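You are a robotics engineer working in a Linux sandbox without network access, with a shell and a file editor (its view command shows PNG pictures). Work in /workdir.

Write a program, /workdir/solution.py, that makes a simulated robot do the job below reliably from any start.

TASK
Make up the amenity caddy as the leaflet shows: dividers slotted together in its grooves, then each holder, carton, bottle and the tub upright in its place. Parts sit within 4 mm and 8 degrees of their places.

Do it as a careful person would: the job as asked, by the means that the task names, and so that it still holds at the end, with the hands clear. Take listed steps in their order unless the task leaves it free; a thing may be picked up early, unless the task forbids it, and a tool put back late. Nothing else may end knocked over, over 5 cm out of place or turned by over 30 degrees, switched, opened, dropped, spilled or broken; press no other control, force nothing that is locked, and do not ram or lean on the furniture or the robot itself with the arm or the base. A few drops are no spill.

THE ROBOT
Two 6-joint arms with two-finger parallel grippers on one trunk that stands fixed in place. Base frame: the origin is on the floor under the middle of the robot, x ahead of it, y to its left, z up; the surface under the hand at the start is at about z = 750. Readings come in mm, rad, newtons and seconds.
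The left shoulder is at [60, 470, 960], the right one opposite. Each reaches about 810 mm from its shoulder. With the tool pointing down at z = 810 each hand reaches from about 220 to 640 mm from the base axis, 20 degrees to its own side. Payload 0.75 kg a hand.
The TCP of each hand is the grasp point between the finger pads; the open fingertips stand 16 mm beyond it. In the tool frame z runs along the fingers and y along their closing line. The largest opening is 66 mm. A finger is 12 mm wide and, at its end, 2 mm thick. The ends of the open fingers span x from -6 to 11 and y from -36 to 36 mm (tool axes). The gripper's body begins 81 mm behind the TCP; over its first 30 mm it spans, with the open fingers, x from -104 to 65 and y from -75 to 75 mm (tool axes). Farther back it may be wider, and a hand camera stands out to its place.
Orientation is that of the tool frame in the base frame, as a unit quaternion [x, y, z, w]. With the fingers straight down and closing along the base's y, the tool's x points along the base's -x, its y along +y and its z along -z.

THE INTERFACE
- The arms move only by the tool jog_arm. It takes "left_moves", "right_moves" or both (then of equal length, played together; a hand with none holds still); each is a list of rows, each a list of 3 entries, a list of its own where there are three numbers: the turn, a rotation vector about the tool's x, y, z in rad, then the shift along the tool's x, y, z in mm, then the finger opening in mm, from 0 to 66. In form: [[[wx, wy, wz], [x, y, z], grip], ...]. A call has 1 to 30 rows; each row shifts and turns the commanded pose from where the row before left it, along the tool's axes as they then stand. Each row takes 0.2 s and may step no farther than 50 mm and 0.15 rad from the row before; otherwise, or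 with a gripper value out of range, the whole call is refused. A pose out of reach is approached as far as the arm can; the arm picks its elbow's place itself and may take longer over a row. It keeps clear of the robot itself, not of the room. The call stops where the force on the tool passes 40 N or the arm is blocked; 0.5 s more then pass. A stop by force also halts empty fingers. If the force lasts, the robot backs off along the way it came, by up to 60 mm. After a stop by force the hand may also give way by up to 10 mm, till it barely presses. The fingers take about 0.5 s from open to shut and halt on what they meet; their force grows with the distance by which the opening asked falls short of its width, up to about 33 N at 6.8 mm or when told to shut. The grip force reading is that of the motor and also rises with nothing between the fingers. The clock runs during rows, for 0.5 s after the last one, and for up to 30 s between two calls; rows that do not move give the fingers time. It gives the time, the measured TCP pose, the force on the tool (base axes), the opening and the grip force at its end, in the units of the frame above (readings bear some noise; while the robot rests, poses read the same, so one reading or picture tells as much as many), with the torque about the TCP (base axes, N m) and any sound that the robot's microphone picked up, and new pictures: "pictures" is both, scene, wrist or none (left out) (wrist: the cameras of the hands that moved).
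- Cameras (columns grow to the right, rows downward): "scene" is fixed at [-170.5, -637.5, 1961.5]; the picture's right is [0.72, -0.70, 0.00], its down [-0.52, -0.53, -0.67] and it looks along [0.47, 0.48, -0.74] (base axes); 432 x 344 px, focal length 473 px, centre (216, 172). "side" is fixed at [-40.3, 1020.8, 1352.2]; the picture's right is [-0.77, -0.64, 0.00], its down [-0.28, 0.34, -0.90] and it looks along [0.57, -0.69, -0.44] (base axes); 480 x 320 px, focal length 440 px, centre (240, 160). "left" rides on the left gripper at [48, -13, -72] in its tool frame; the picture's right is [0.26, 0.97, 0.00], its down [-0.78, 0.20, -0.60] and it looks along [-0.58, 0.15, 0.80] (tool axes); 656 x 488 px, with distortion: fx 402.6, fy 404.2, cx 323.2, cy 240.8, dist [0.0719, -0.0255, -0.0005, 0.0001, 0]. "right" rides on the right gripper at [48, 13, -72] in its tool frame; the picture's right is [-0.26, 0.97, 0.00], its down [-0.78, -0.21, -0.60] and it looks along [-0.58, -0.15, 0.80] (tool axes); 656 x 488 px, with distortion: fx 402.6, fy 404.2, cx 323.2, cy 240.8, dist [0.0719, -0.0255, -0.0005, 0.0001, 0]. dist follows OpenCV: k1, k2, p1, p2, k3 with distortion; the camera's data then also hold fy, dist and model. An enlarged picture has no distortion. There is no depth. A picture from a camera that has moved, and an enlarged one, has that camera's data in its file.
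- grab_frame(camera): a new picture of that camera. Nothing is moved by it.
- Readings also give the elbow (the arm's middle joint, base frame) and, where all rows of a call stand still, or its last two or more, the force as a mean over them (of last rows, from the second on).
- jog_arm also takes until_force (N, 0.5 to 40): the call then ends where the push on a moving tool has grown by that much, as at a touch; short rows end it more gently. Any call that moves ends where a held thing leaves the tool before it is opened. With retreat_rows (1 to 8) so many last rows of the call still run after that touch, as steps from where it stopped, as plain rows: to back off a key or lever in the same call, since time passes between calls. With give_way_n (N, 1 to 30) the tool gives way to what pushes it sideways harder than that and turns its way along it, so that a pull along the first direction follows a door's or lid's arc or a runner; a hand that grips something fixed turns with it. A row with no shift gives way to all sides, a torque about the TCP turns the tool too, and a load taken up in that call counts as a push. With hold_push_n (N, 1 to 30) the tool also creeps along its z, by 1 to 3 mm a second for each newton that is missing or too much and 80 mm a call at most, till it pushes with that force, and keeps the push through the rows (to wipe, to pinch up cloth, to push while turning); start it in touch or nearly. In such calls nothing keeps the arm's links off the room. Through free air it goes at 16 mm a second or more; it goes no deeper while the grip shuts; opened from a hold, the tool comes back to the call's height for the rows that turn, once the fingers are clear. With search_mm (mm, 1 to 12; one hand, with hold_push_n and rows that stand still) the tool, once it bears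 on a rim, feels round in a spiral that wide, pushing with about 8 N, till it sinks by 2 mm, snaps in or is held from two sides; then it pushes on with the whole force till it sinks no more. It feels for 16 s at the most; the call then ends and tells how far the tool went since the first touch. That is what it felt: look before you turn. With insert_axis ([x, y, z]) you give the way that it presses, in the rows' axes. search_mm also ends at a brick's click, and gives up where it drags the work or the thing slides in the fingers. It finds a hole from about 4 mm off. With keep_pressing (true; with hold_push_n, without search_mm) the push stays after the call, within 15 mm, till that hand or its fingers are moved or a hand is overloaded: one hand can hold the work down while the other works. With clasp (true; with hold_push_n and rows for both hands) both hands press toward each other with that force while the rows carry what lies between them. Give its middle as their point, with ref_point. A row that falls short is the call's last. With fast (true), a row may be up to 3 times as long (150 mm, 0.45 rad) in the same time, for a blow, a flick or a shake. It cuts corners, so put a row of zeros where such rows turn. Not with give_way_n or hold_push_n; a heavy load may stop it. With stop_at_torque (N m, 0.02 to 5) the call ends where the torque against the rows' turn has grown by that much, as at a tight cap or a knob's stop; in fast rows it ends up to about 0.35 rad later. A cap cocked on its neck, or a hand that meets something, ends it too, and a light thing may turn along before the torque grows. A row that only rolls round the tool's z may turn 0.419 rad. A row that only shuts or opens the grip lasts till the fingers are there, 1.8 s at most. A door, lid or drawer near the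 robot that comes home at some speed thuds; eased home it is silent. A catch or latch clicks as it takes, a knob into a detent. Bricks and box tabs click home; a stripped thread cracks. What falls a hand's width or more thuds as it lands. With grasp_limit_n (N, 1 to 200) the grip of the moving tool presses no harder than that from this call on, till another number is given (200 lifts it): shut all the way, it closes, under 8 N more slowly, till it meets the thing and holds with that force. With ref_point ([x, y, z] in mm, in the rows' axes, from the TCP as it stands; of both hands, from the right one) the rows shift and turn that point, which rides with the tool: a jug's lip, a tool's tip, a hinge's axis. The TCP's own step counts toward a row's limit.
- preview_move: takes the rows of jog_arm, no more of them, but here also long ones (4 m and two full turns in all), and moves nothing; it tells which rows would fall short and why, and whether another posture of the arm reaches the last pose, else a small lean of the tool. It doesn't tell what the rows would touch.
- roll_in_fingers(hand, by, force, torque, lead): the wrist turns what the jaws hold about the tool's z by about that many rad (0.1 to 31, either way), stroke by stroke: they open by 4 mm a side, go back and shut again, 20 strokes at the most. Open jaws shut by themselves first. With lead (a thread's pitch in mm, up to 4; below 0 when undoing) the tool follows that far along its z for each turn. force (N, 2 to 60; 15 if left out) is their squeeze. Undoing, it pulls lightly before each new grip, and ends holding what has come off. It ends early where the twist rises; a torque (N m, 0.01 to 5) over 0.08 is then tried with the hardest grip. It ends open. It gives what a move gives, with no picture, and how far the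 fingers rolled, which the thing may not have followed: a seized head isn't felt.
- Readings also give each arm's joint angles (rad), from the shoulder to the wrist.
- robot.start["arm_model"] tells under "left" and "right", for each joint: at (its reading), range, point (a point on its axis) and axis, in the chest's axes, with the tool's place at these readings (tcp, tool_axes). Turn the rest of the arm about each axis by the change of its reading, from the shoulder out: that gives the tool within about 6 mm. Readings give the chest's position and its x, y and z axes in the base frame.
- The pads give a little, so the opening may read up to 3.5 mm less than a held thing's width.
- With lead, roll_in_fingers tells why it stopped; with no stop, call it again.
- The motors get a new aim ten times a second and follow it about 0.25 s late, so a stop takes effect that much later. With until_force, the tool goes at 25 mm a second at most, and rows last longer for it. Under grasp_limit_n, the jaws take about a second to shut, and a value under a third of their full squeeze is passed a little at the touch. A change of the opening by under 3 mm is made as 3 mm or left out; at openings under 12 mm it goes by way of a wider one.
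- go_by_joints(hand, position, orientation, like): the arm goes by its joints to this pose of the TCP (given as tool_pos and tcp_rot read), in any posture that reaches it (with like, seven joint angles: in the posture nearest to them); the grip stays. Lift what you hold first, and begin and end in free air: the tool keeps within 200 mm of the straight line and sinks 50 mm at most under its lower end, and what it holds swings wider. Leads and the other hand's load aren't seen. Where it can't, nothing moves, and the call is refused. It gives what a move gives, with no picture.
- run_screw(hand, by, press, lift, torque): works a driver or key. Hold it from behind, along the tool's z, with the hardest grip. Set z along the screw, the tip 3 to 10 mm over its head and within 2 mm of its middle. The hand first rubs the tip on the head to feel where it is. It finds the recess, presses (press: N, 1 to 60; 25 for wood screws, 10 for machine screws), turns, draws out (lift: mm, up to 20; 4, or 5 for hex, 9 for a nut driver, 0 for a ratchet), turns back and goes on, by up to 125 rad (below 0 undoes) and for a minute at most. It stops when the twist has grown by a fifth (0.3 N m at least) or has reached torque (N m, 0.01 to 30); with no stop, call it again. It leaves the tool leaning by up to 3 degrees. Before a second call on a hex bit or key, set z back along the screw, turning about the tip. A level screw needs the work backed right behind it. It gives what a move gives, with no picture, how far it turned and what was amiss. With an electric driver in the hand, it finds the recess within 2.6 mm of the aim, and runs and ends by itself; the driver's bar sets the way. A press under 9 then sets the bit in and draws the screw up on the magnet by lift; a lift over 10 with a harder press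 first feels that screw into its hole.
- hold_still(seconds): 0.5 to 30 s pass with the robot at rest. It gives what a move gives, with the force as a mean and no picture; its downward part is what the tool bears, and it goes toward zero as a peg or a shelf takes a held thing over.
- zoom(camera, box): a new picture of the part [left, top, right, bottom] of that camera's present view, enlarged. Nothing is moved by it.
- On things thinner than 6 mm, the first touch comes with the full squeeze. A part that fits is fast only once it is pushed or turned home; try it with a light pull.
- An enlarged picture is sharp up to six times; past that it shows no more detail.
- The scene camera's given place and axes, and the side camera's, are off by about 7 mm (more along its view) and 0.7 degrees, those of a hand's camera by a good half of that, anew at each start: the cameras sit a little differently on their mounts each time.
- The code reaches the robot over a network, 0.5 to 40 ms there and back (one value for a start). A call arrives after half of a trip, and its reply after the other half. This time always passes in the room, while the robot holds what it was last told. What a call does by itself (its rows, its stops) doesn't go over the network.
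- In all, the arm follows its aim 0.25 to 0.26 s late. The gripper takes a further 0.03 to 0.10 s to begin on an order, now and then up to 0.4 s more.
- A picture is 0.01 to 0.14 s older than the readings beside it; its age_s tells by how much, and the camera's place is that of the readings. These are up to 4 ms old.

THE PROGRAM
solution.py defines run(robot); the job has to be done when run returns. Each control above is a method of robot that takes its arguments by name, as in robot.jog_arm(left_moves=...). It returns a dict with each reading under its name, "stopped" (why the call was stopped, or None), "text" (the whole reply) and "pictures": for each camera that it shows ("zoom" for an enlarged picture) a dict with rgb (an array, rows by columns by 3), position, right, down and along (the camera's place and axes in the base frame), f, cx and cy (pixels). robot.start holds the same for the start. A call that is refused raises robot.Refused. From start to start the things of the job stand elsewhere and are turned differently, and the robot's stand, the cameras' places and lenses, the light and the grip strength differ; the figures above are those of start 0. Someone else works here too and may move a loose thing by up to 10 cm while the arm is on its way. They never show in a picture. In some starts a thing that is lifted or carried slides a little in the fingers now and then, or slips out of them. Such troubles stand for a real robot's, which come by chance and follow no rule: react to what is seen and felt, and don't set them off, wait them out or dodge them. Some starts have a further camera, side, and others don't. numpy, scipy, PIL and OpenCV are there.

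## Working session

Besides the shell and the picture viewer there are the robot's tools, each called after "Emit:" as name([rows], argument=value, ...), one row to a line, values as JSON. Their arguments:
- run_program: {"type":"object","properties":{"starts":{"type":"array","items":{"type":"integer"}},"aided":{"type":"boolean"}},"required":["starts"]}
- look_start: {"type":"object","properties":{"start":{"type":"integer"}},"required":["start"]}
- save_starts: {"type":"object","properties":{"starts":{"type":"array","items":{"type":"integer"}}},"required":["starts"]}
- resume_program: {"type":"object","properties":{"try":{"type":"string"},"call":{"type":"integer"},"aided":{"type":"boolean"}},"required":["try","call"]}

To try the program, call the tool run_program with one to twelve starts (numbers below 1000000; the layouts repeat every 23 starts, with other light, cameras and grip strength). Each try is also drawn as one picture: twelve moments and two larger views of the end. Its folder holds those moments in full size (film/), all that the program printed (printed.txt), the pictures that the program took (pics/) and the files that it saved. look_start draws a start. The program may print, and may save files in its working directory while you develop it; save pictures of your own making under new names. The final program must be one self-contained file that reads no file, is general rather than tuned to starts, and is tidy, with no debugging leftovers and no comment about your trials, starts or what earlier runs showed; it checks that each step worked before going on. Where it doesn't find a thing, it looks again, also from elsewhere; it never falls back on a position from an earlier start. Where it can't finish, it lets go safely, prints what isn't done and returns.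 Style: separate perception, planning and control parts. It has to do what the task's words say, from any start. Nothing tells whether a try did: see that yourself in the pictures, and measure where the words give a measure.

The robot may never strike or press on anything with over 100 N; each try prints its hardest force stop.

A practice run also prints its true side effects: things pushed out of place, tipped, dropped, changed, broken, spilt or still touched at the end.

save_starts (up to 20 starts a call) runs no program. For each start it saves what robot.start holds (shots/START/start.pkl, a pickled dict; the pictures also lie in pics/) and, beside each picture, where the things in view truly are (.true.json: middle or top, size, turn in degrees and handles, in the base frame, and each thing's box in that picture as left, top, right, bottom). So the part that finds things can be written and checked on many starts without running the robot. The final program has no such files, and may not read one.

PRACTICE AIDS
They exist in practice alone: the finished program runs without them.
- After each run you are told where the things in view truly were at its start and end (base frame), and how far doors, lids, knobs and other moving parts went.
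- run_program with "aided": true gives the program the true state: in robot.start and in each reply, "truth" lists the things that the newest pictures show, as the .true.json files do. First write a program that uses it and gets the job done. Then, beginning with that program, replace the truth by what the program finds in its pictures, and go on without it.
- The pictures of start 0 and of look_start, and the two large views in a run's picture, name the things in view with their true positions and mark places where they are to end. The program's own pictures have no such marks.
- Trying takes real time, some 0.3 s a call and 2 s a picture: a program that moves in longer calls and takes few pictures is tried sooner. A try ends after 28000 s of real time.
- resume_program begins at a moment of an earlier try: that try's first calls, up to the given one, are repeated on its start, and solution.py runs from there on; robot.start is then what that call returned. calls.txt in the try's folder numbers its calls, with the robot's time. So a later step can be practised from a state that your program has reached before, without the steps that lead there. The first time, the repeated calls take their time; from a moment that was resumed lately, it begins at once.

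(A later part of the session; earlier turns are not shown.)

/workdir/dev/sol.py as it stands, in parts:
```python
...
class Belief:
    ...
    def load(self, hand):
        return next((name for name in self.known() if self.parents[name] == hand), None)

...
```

View /workdir/tmp/ends042.png

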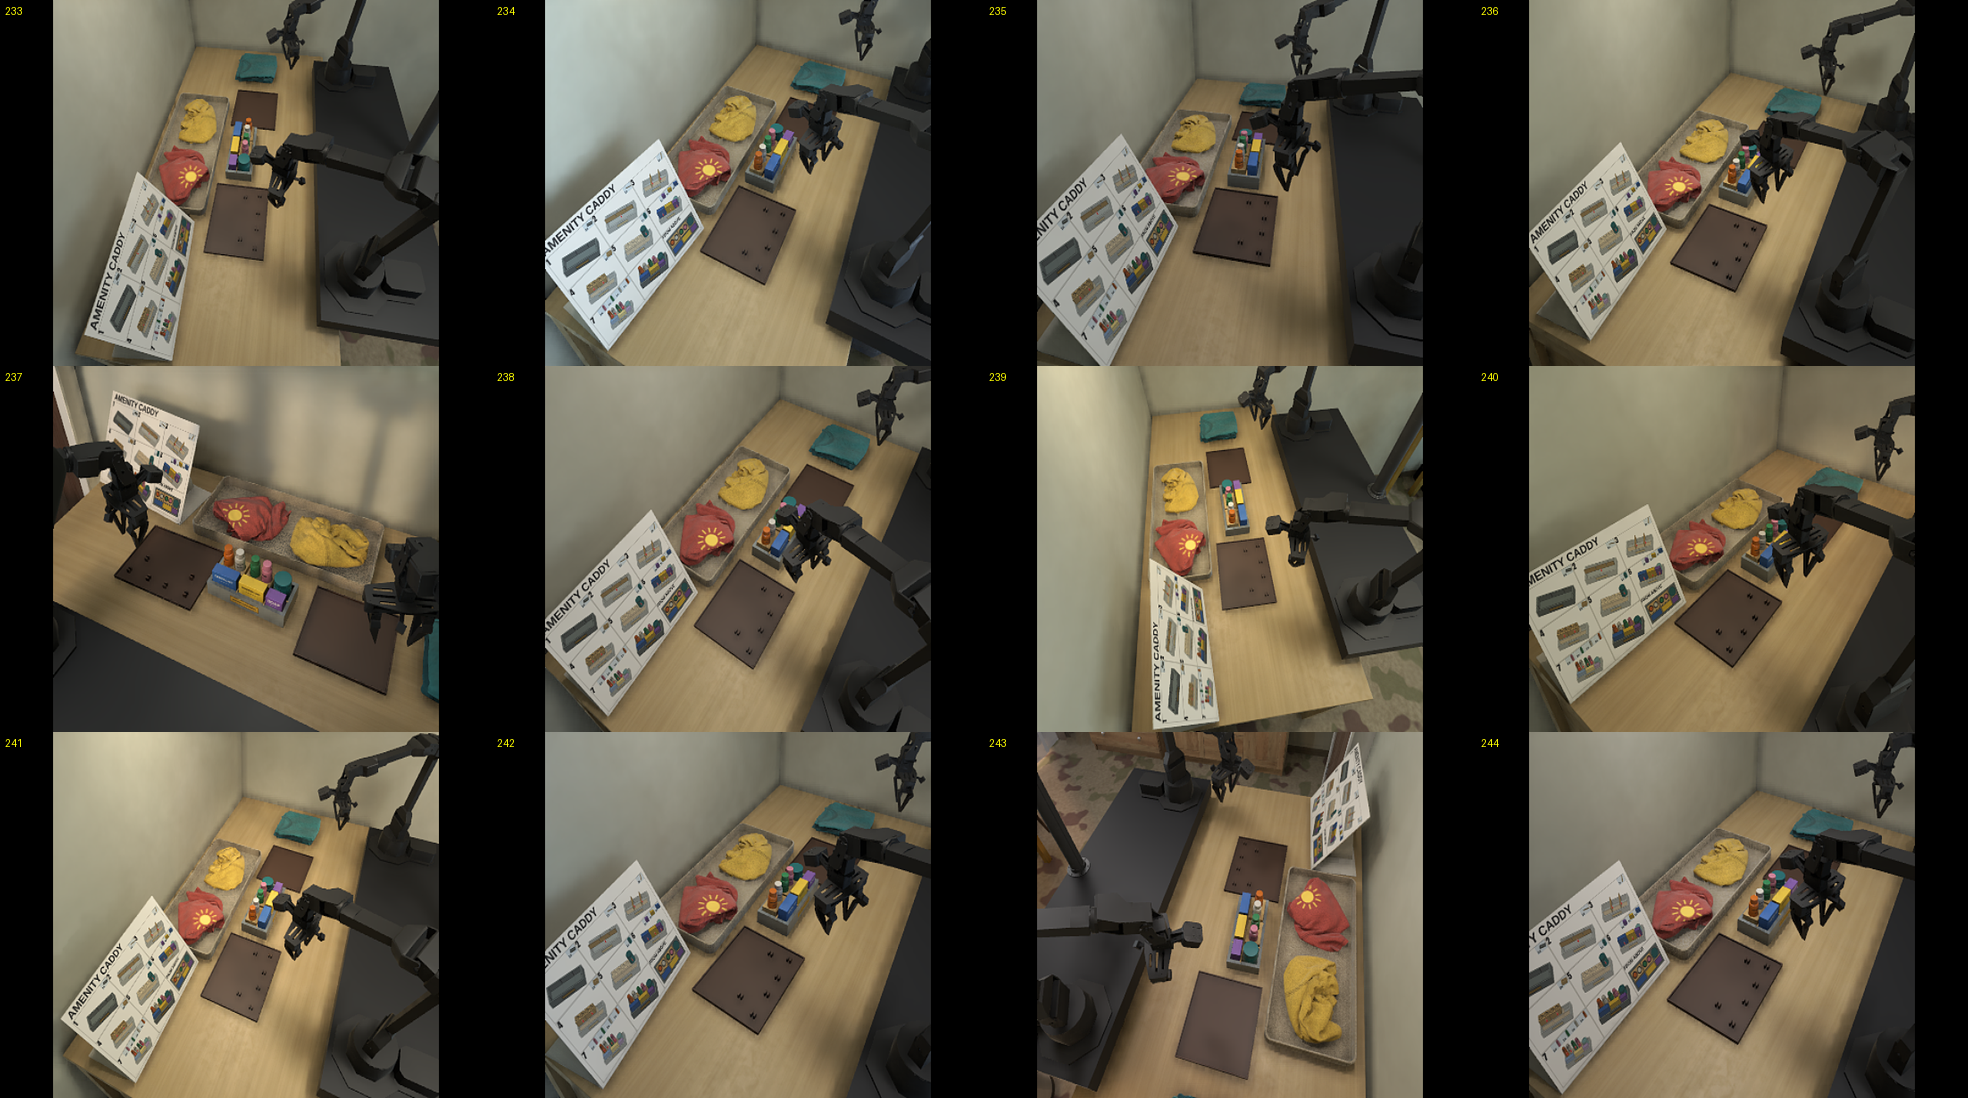

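```bash
cd /workdir && cat runs/042_start239/pics/$(ls runs/042_start239/pics | grep json | sed -n 30p) | head -c 700; echo; python3 - <<'E'
import glob,json,os,numpy as np
for run in sorted(glob.glob('runs/04[12]_start*')):
    js=sorted(glob.glob(run+'/pics/*.json'))
    js=[j for j in js if not os.path.basename(j).startswith('000')]
    grabs=[l.split() for l in open(run+'/calls.txt') if 'grab_frame' in l]
    seq=''
    # a pair of pictures in successive calls is a watch; single ones are pick-up or overview looks
    ids=[int(g[0]) for g in grabs]; i=0; out=[]
    while i<len(ids):
        if i+1<len(ids) and ids[i+1]==ids[i]+1: out.append('w'); i+=2
        else:
            d=json.load(open(js[i])) if len(js)==len(ids) else None
            z=d['position'][2] if d else 0
            out.append('O' if z>1030 else 'p'); i+=1
    print(run[5:],len(js),len(ids),''.join(out))
E
```

```text
{"position": [109.1, -206.4, 983.8], "right": [-0.7068, 0.694, 0.1371], "down": [0.3941, 0.2254, 0.891], "along": [0.5874, 0.6838, -0.4328], "f": 402.6, "cx": 323.2, "cy": 240.8, "fy": 404.2, "dist": [0.0719, -0.0255, -0.0005, 0.0001, 0], "model": "radial", "age_s": 0.03}
041_start221 197 197 OOOOOOpOppOppOppwwwwwwwppwwwwwwwppwwwwwwwwppwwwwwppwwwwwwppwwwwwppwwwwwppwwwwwppwwwwwppwwwwwwppwwwwwppwwwwwppwwwwwOOOpppppp
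041_start222 191 191 OOOOOOOpppOppOppwwwwwwwppwwwwwwwppwwwwwwwppwwwwwppwwwwwppwwwwwppwwwwwppwwwwwppwwwwwppwwwwwppwwwwwppwwwwwppwwwwwOOppppppp
041_start223 187 187 OOOOOOppOppwwwwwwwppwwwwwwwppwwwwwwwwppwwwwwppwwwwwppwwwwwppwwwwwppwwwwwppwwwwwppwwwwwppwwwwwppwwwwwppwwwwwOOpOpppp
041_start224 200 200 OOOOOpppOppOppwwwwwwwppwwwwwwwwppwwwwwwwppwwwwwwpOppwwwwwppwwwwwppwwwwwppwwwwwppwwwwwppwwwwwppwOwwwwwppwwwwwppwwwwwwOOppppppp
041_start225 193 193 OOOOOOOppOppOppOppwwwwwwwppwwwwwwwppwwwwwwwppwwwwwppwwwwwppwwwwwppwwwwwppwwwwwppwwwwwppwwwwwppwwwwwppwwwwwppwwwwwOOppppppp
041_start226 192 192 OOOOOOpppOppOppwwwwwwwppwwwwwwwppwwwwwwwppwwwwwppwwwwwppwwwwwppwwwwwppwwwwwppwwwwwwppwwwwwppwwwwwppwwwwwppwwwwwOOppppppp
041_start227 204 204 OOOOOOppOppOppwwwwwwwwwwwppwwwwwwwwppwwwwwwwwppwwwwwppwwwwwppOppwwwwwppwwwwwppwwwwwppwwwwwppwwwwwppwwwwwppwwwwwppwwwwwOOppppppp
041_start228 194 194 OOOOOOppOppOppwwwwwwwppwwwwwwwppwwwwwwwwppwwwwwppwwwwwppwwwwwppwwwwwppwwwwwppwwwwwwppwwwwwppwwwwwppwwwwwppwwwwwOOOppppppp
041_start229 203 203 OOOOOOOppOppOppOppwwwwwwwppwwwwwwwppwwwwwwwwppwwwwwppwwwwwppwwwwwppwwwwwpOppwwwwwppwwwwwppwwwwwwwwppwwwwwppwwwwwppwwwwwOOppppppp
041_start230 187 187 OOOOOOppOppwwwwwwwppwwwwwwwppwwwwwwwwppwwwwwppwwwwwppwwwwwppwwwwwppwwwwwppwwwwwppwwwwwppwwwwwppwwwwwppwwwwwOOpOpppp
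041_start231 198 198 OOOOOOppOppOppwwwwwwwwppwwwwwwwwppwwwwwwwppwwwwwppwwwwwppwwwwwppwwwwwpOppwwwwwppwwwwwwppwwwwwppwwwwwppwwwwwppwwwwwOOpppppppp
041_start232 188 188 OOOOOOppOppwwwwwwwwppwwwwwwwppwwwwwwwwppwwwwwppwwwwwppwwwwwppwwwwwppwwwwwppwwwwwppwwwwwppwwwwwppwwwwwppwwwwwOOOpppp
042_start233 184 184 OOOOOOppOppwwwwwwwppwwwwwwwppwwwwwwwppwwwwwppwwwwwppwwwwwppwwwwwppwwwwwppwwwwwppwwwwwppwwwwwppwwwwwppwwwwwOOpOppp
042_start234 229 229 OOOOOOpppOppOppOppwwwwwwwwwwppwwwwwwwwOwwwwwwwwwwppwwwwwwwwppwwwwwppOppwwwwwwppwwwwwppwwwwwppwwwwwppwwwwwppwwwwwppwwwwwppwwwwwppwwwwwOOppppppp
042_start235 195 195 OOOOOOOppOppOppOppwwwwwwwwppwwwwwwwppwwwwwwwppwwwwwppwwwwwppwwwwwppwwwwwppwwwwwppwwwwwppwwwwwppwwwwwppwwwwwppwwwwwOOppppppp
042_start236 186 186 OOOOOOppOppwwwwwwwppwwwwwwwppwwwwwwwwppwwwwwppwwwwwppwwwwwppwwwwwppwwwwwppwwwwwppwwwwwppwwwwwppwwwwwppwwwwwOOOpppp
042_start237 214 214 OOOOOOppOppOppwwwwwwwwOwwwwwwwppwwwwwwwwppwwwwwwwwppwwwwwppwwwwwppwwwwwppwwwwwpOppwwwwwppwwwwwppwwwwwppwwwwwwppwwwwwppwwwwwOOppppppp
042_start238 195 195 OOOOOOppOppOppwwwwwwwppwwwwwwwppwwwwwwwwwppwwwwwppwwwwwppwwwwwppwwwwwppwwwwwppwwwwwppwwwwwppwwwwwwppwwwwwppwwwwwOOOpppppp
042_start239 234 234 OOOOOOOOppOppOppOppwwwwwwwwppwwwwwwwOwwwwwwwwOwwwwwwwppwwwwwwwwwwppwwwwwppwwwwwppwwwwwppwwwwwppwwwwwppwwwwwppwwwwwppwwwwwppwwwwwppwwwwwOOppppppp
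042_start240 191 191 OOOOOOppOppOppwwwwwwwppwwwwwwwppwwwwwwwwppwwwwwppwwwwwppwwwwwppwwwwwppwwwwwppwwwwwppwwwwwppwwwwwppwwwwwppwwwwwOOppppppp
042_start241 198 198 OOOOOOOppOppOppwwwwwwwppwwwwwwwppwwwwwwwwwwppwwwwwppwwwwwppwwwwwppwwwwwpOppwwwwwppwwwwwppwwwwwppwwwwwppwwwwwppwwwwwOOppppppp
042_start242 198 198 OOOOOOOpppOppOppOppwwwwwwwppwwwwwwwppwwwwwwwwppwwwwwwppwwwwwppwwwwwppwwwwwppwwwwwppwwwwwppwwwwwppwwwwwppwwwwwppwwwwwOOOpppppp
042_start243 198 198 OOOOOOOOOppOppOppwwwwwwwwwwppwwwwwwwppwwwwwwwppwwwwwppwwwwwppwwwwwppwwwwwppwwwwwppwwwwwppwwwwwppwwwwwppwwwwwppwwwwwOOppppppp
042_start244 191 191 OOOOOOOOppOppOppwwwwwwwppwwwwwwwppwwwwwwwppwwwwwppwwwwwppwwwwwppwwwwwppwwwwwppwwwwwppwwwwwppwwwwwppwwwwwppwwwwwOOOpppppp
```

```bash
cd /workdir && python3 - <<'E'
import glob,json,os,re,numpy as np
from PIL import Image, ImageDraw
def seq(run):
    js=[j for j in sorted(glob.glob(run+'/pics/*.json')) if not os.path.basename(j).startswith('000')]
    grabs=[l.split() for l in open(run+'/calls.txt') if 'grab_frame' in l]
    ids=[int(g[0]) for g in grabs]; i=0; out=[]
    while i<len(ids):
        if i+1<len(ids) and ids[i+1]==ids[i]+1: out.append(('w',js[i],ids[i],grabs[i][1])); i+=2
        else: out.append(('O' if json.load(open(js[i]))['position'][2]>1030 else 'p',js[i],ids[i],grabs[i][1])); i+=1
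    return out
W,H=328,244
def sheet(rows,fn):
    im=Image.new('RGB',(max(map(len,rows))*W,len(rows)*H))
    for r,row in enumerate(rows):
        for c,(k,j,i,t) in enumerate(row):
            p=Image.open(j[:-5]+'.png').convert('RGB').resize((W,H),Image.LANCZOS)
            ImageDraw.Draw(p).text((4,4),f'{j[14:17]} call {i} {t}s {k}',fill='red'); im.paste(p,(c*W,r*H))
    im.save(fn)
rows=[]
for run in sorted(glob.glob('runs/04[12]_start*')):
    s=seq(run); txt=''.join(k[0] for k in s)
    for m in re.finditer('w(p+O+p+)w',txt):
        a,b=m.span(1); rows.append(s[a:b+1]); print(run,m.group(1),[(x[2],x[3]) for x in s[a:b+1]])
sheet(rows,'tmp/repick.png')
rows=[]
for run in sorted(glob.glob('runs/04[12]_start*')):
    s=seq(run); txt=''.join(k[0] for k in s)
    for m in re.finditer('(?<=w)O(?=w)',txt):
        a=m.start(); rows.append(s[max(a-4,0):a+2]); print(run,'retry',s[a][2:])
sheet(rows,'tmp/retry.png')
E
```

```text
runs/041_start224 pOpp [(222, '305.1'), (226, '314.1'), (228, '317.3'), (230, '318.9'), (239, '334.5')]
runs/041_start227 ppOpp [(278, '369.8'), (280, '371.6'), (283, '376.8'), (285, '380.2'), (287, '381.8'), (297, '398.3')]
runs/041_start229 pOpp [(330, '431.9'), (334, '444.2'), (336, '449.5'), (338, '451.3'), (345, '464.8')]
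runs/041_start231 pOpp [(316, '409.6'), (320, '421.8'), (322, '427.1'), (324, '428.9'), (332, '442.6')]
runs/042_start234 ppOpp [(292, '403.0'), (294, '404.4'), (302, '417.2'), (304, '420.5'), (306, '422.0'), (316, '439.8')]
runs/042_start237 pOpp [(359, '481.7'), (363, '493.9'), (365, '499.3'), (367, '501.0'), (374, '514.8')]
runs/042_start241 pOpp [(323, '428.5'), (327, '440.2'), (329, '445.3'), (331, '447.0'), (338, '461.2')]
runs/041_start224 retry (440, '597.4')
runs/042_start234 retry (163, '242.9')
runs/042_start237 retry (102, '162.8')
runs/042_start239 retry (165, '232.0')
runs/042_start239 retry (207, '299.9')
```

View /workdir/tmp/repick.png

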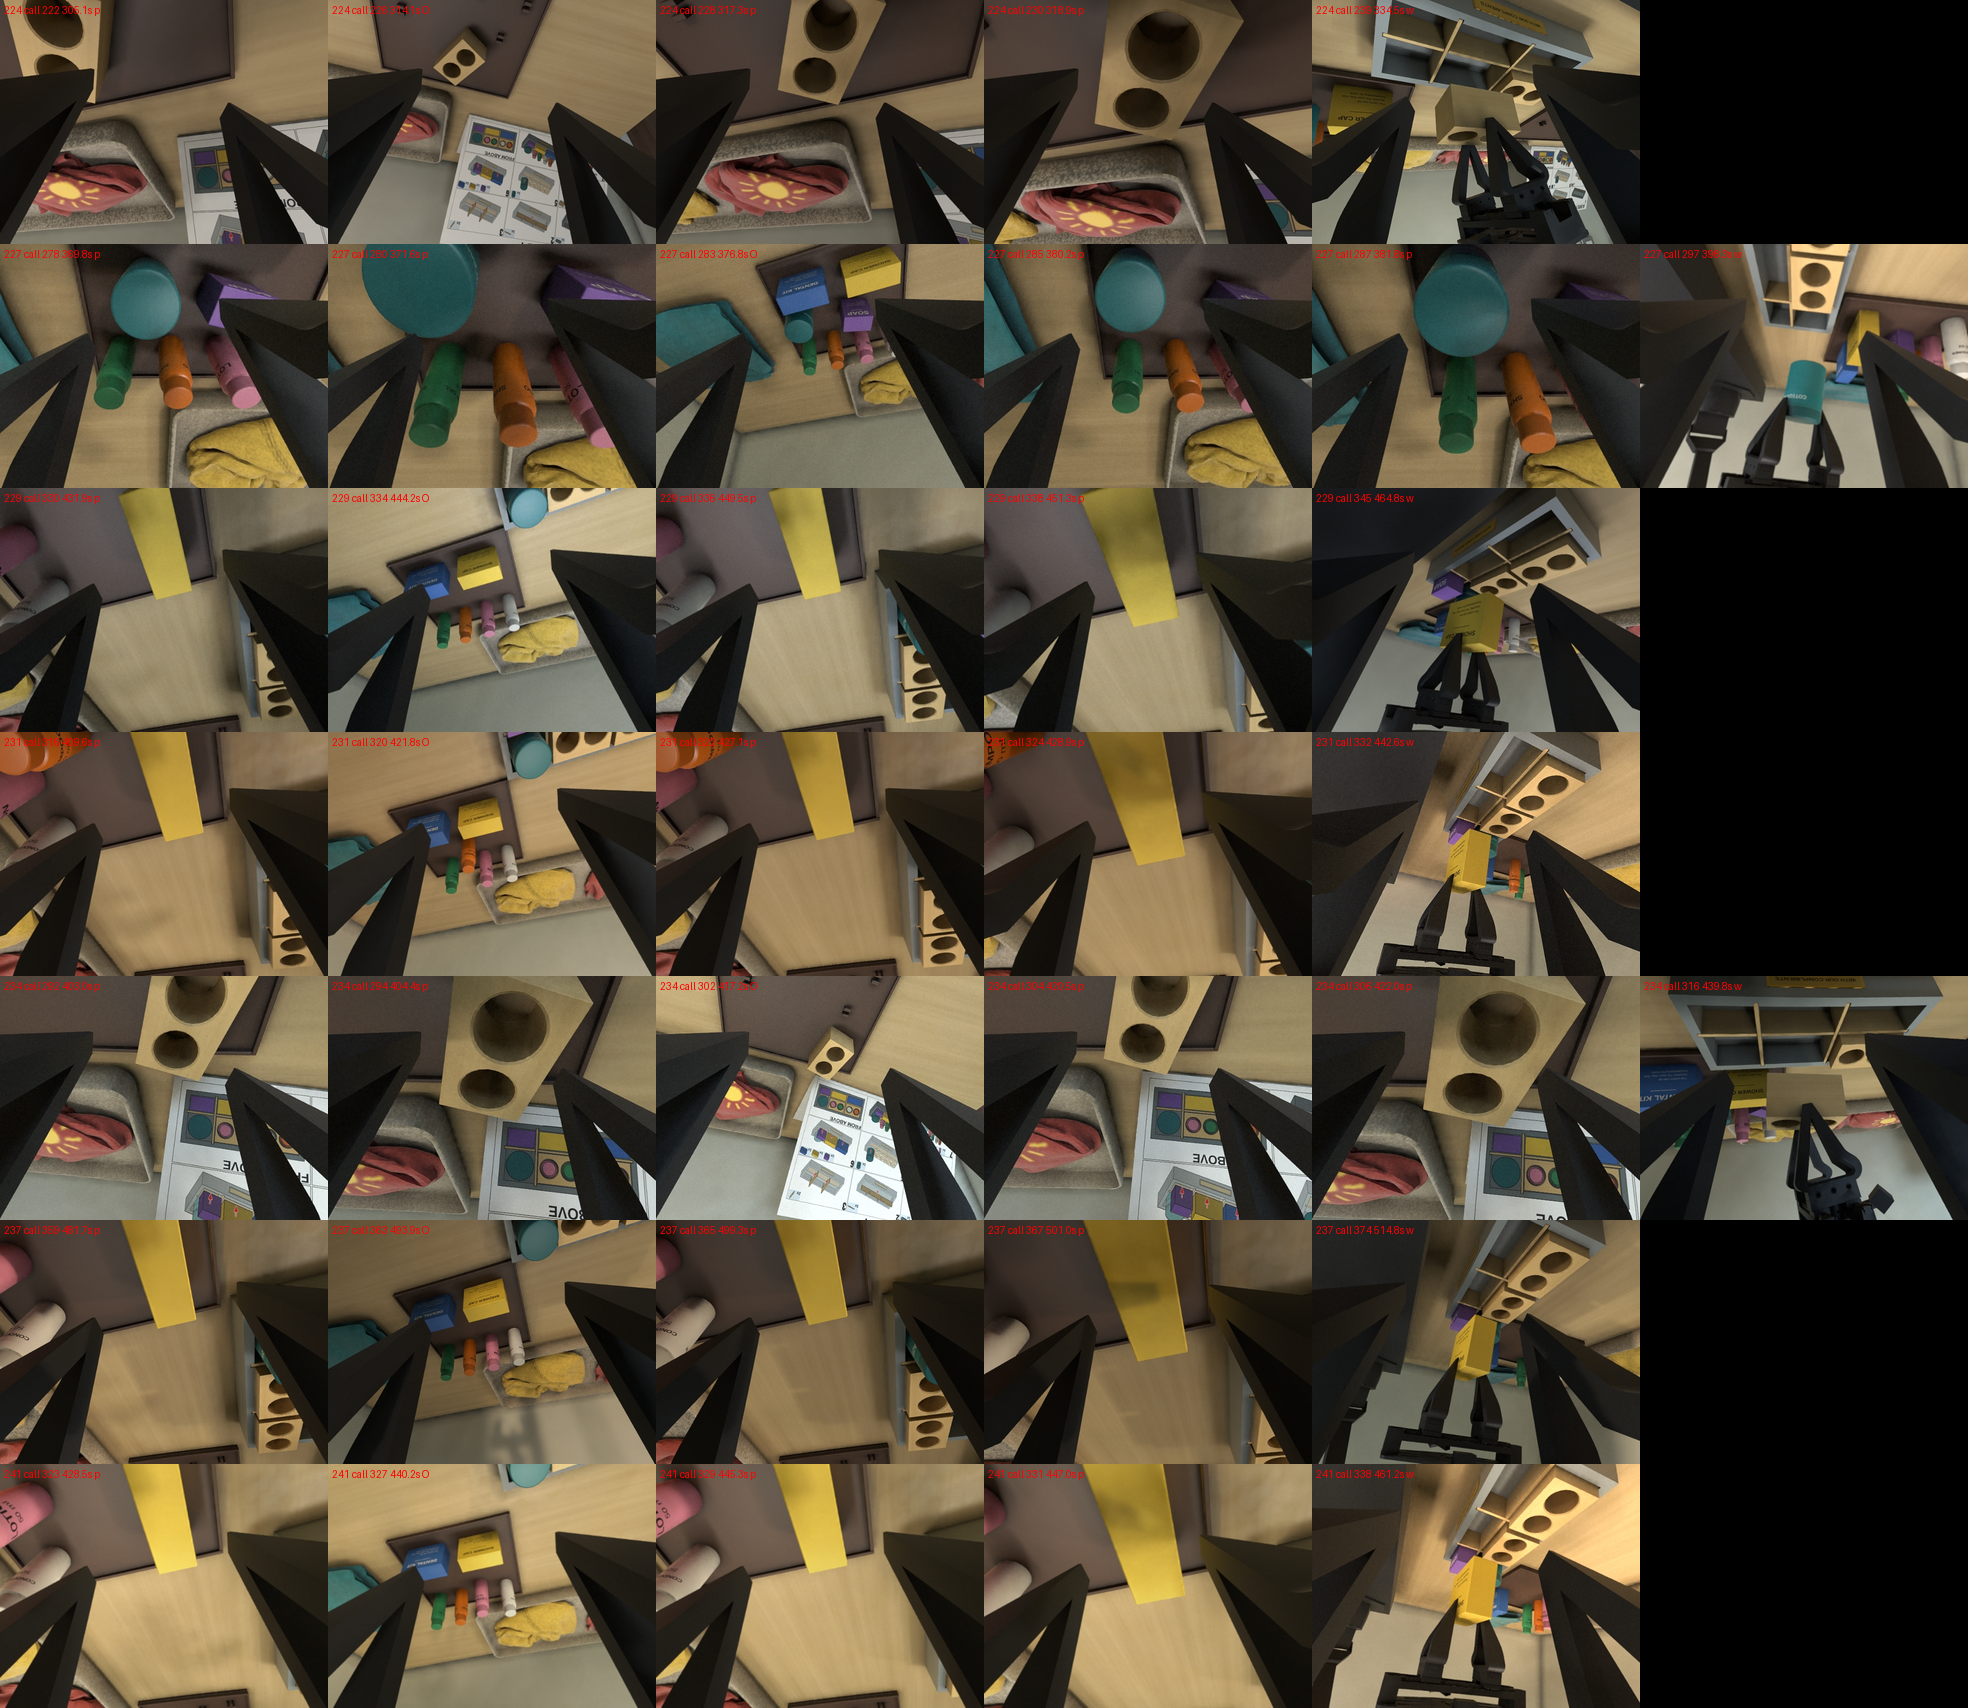

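View /workdir/tmp/retry.png

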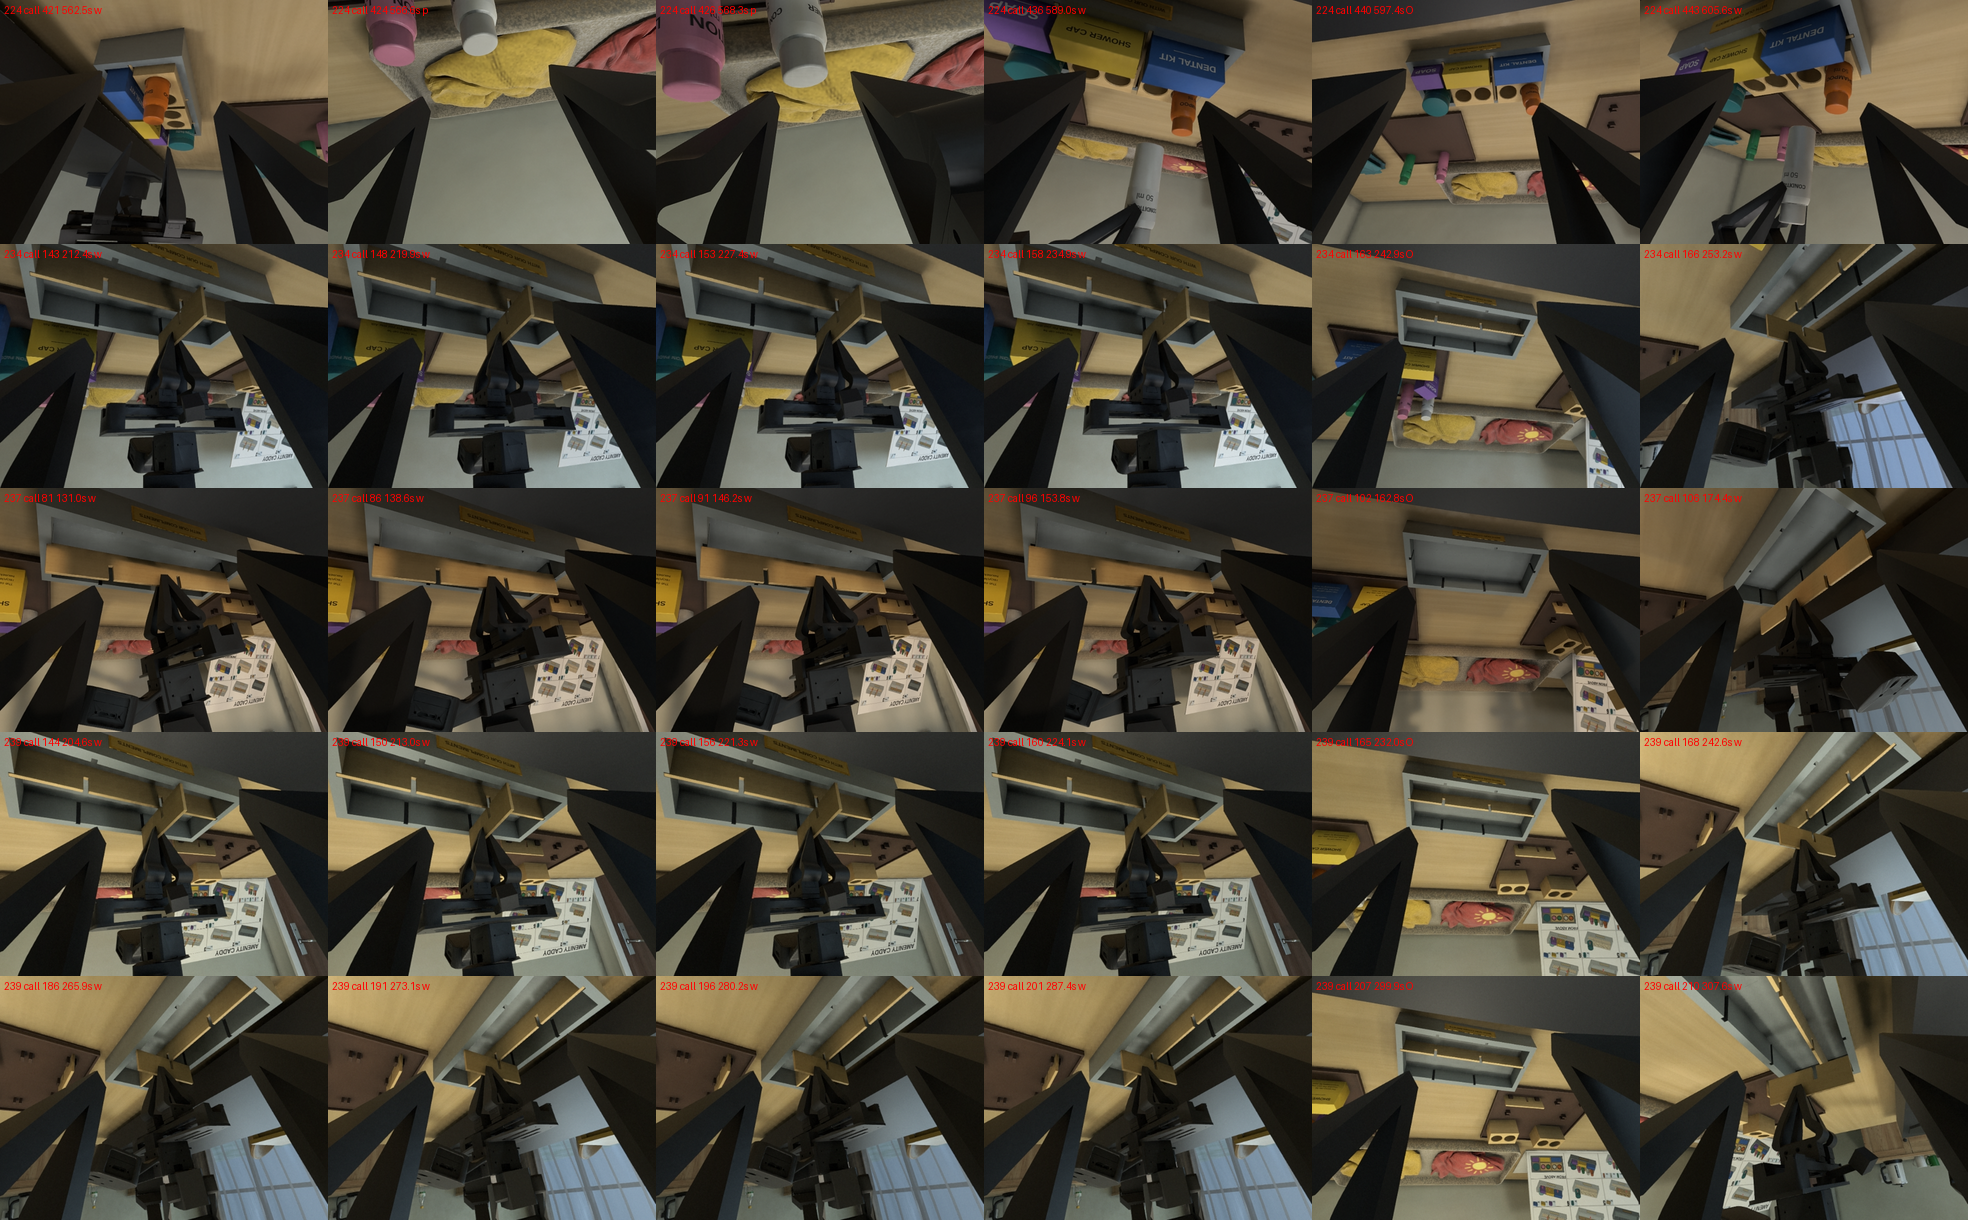

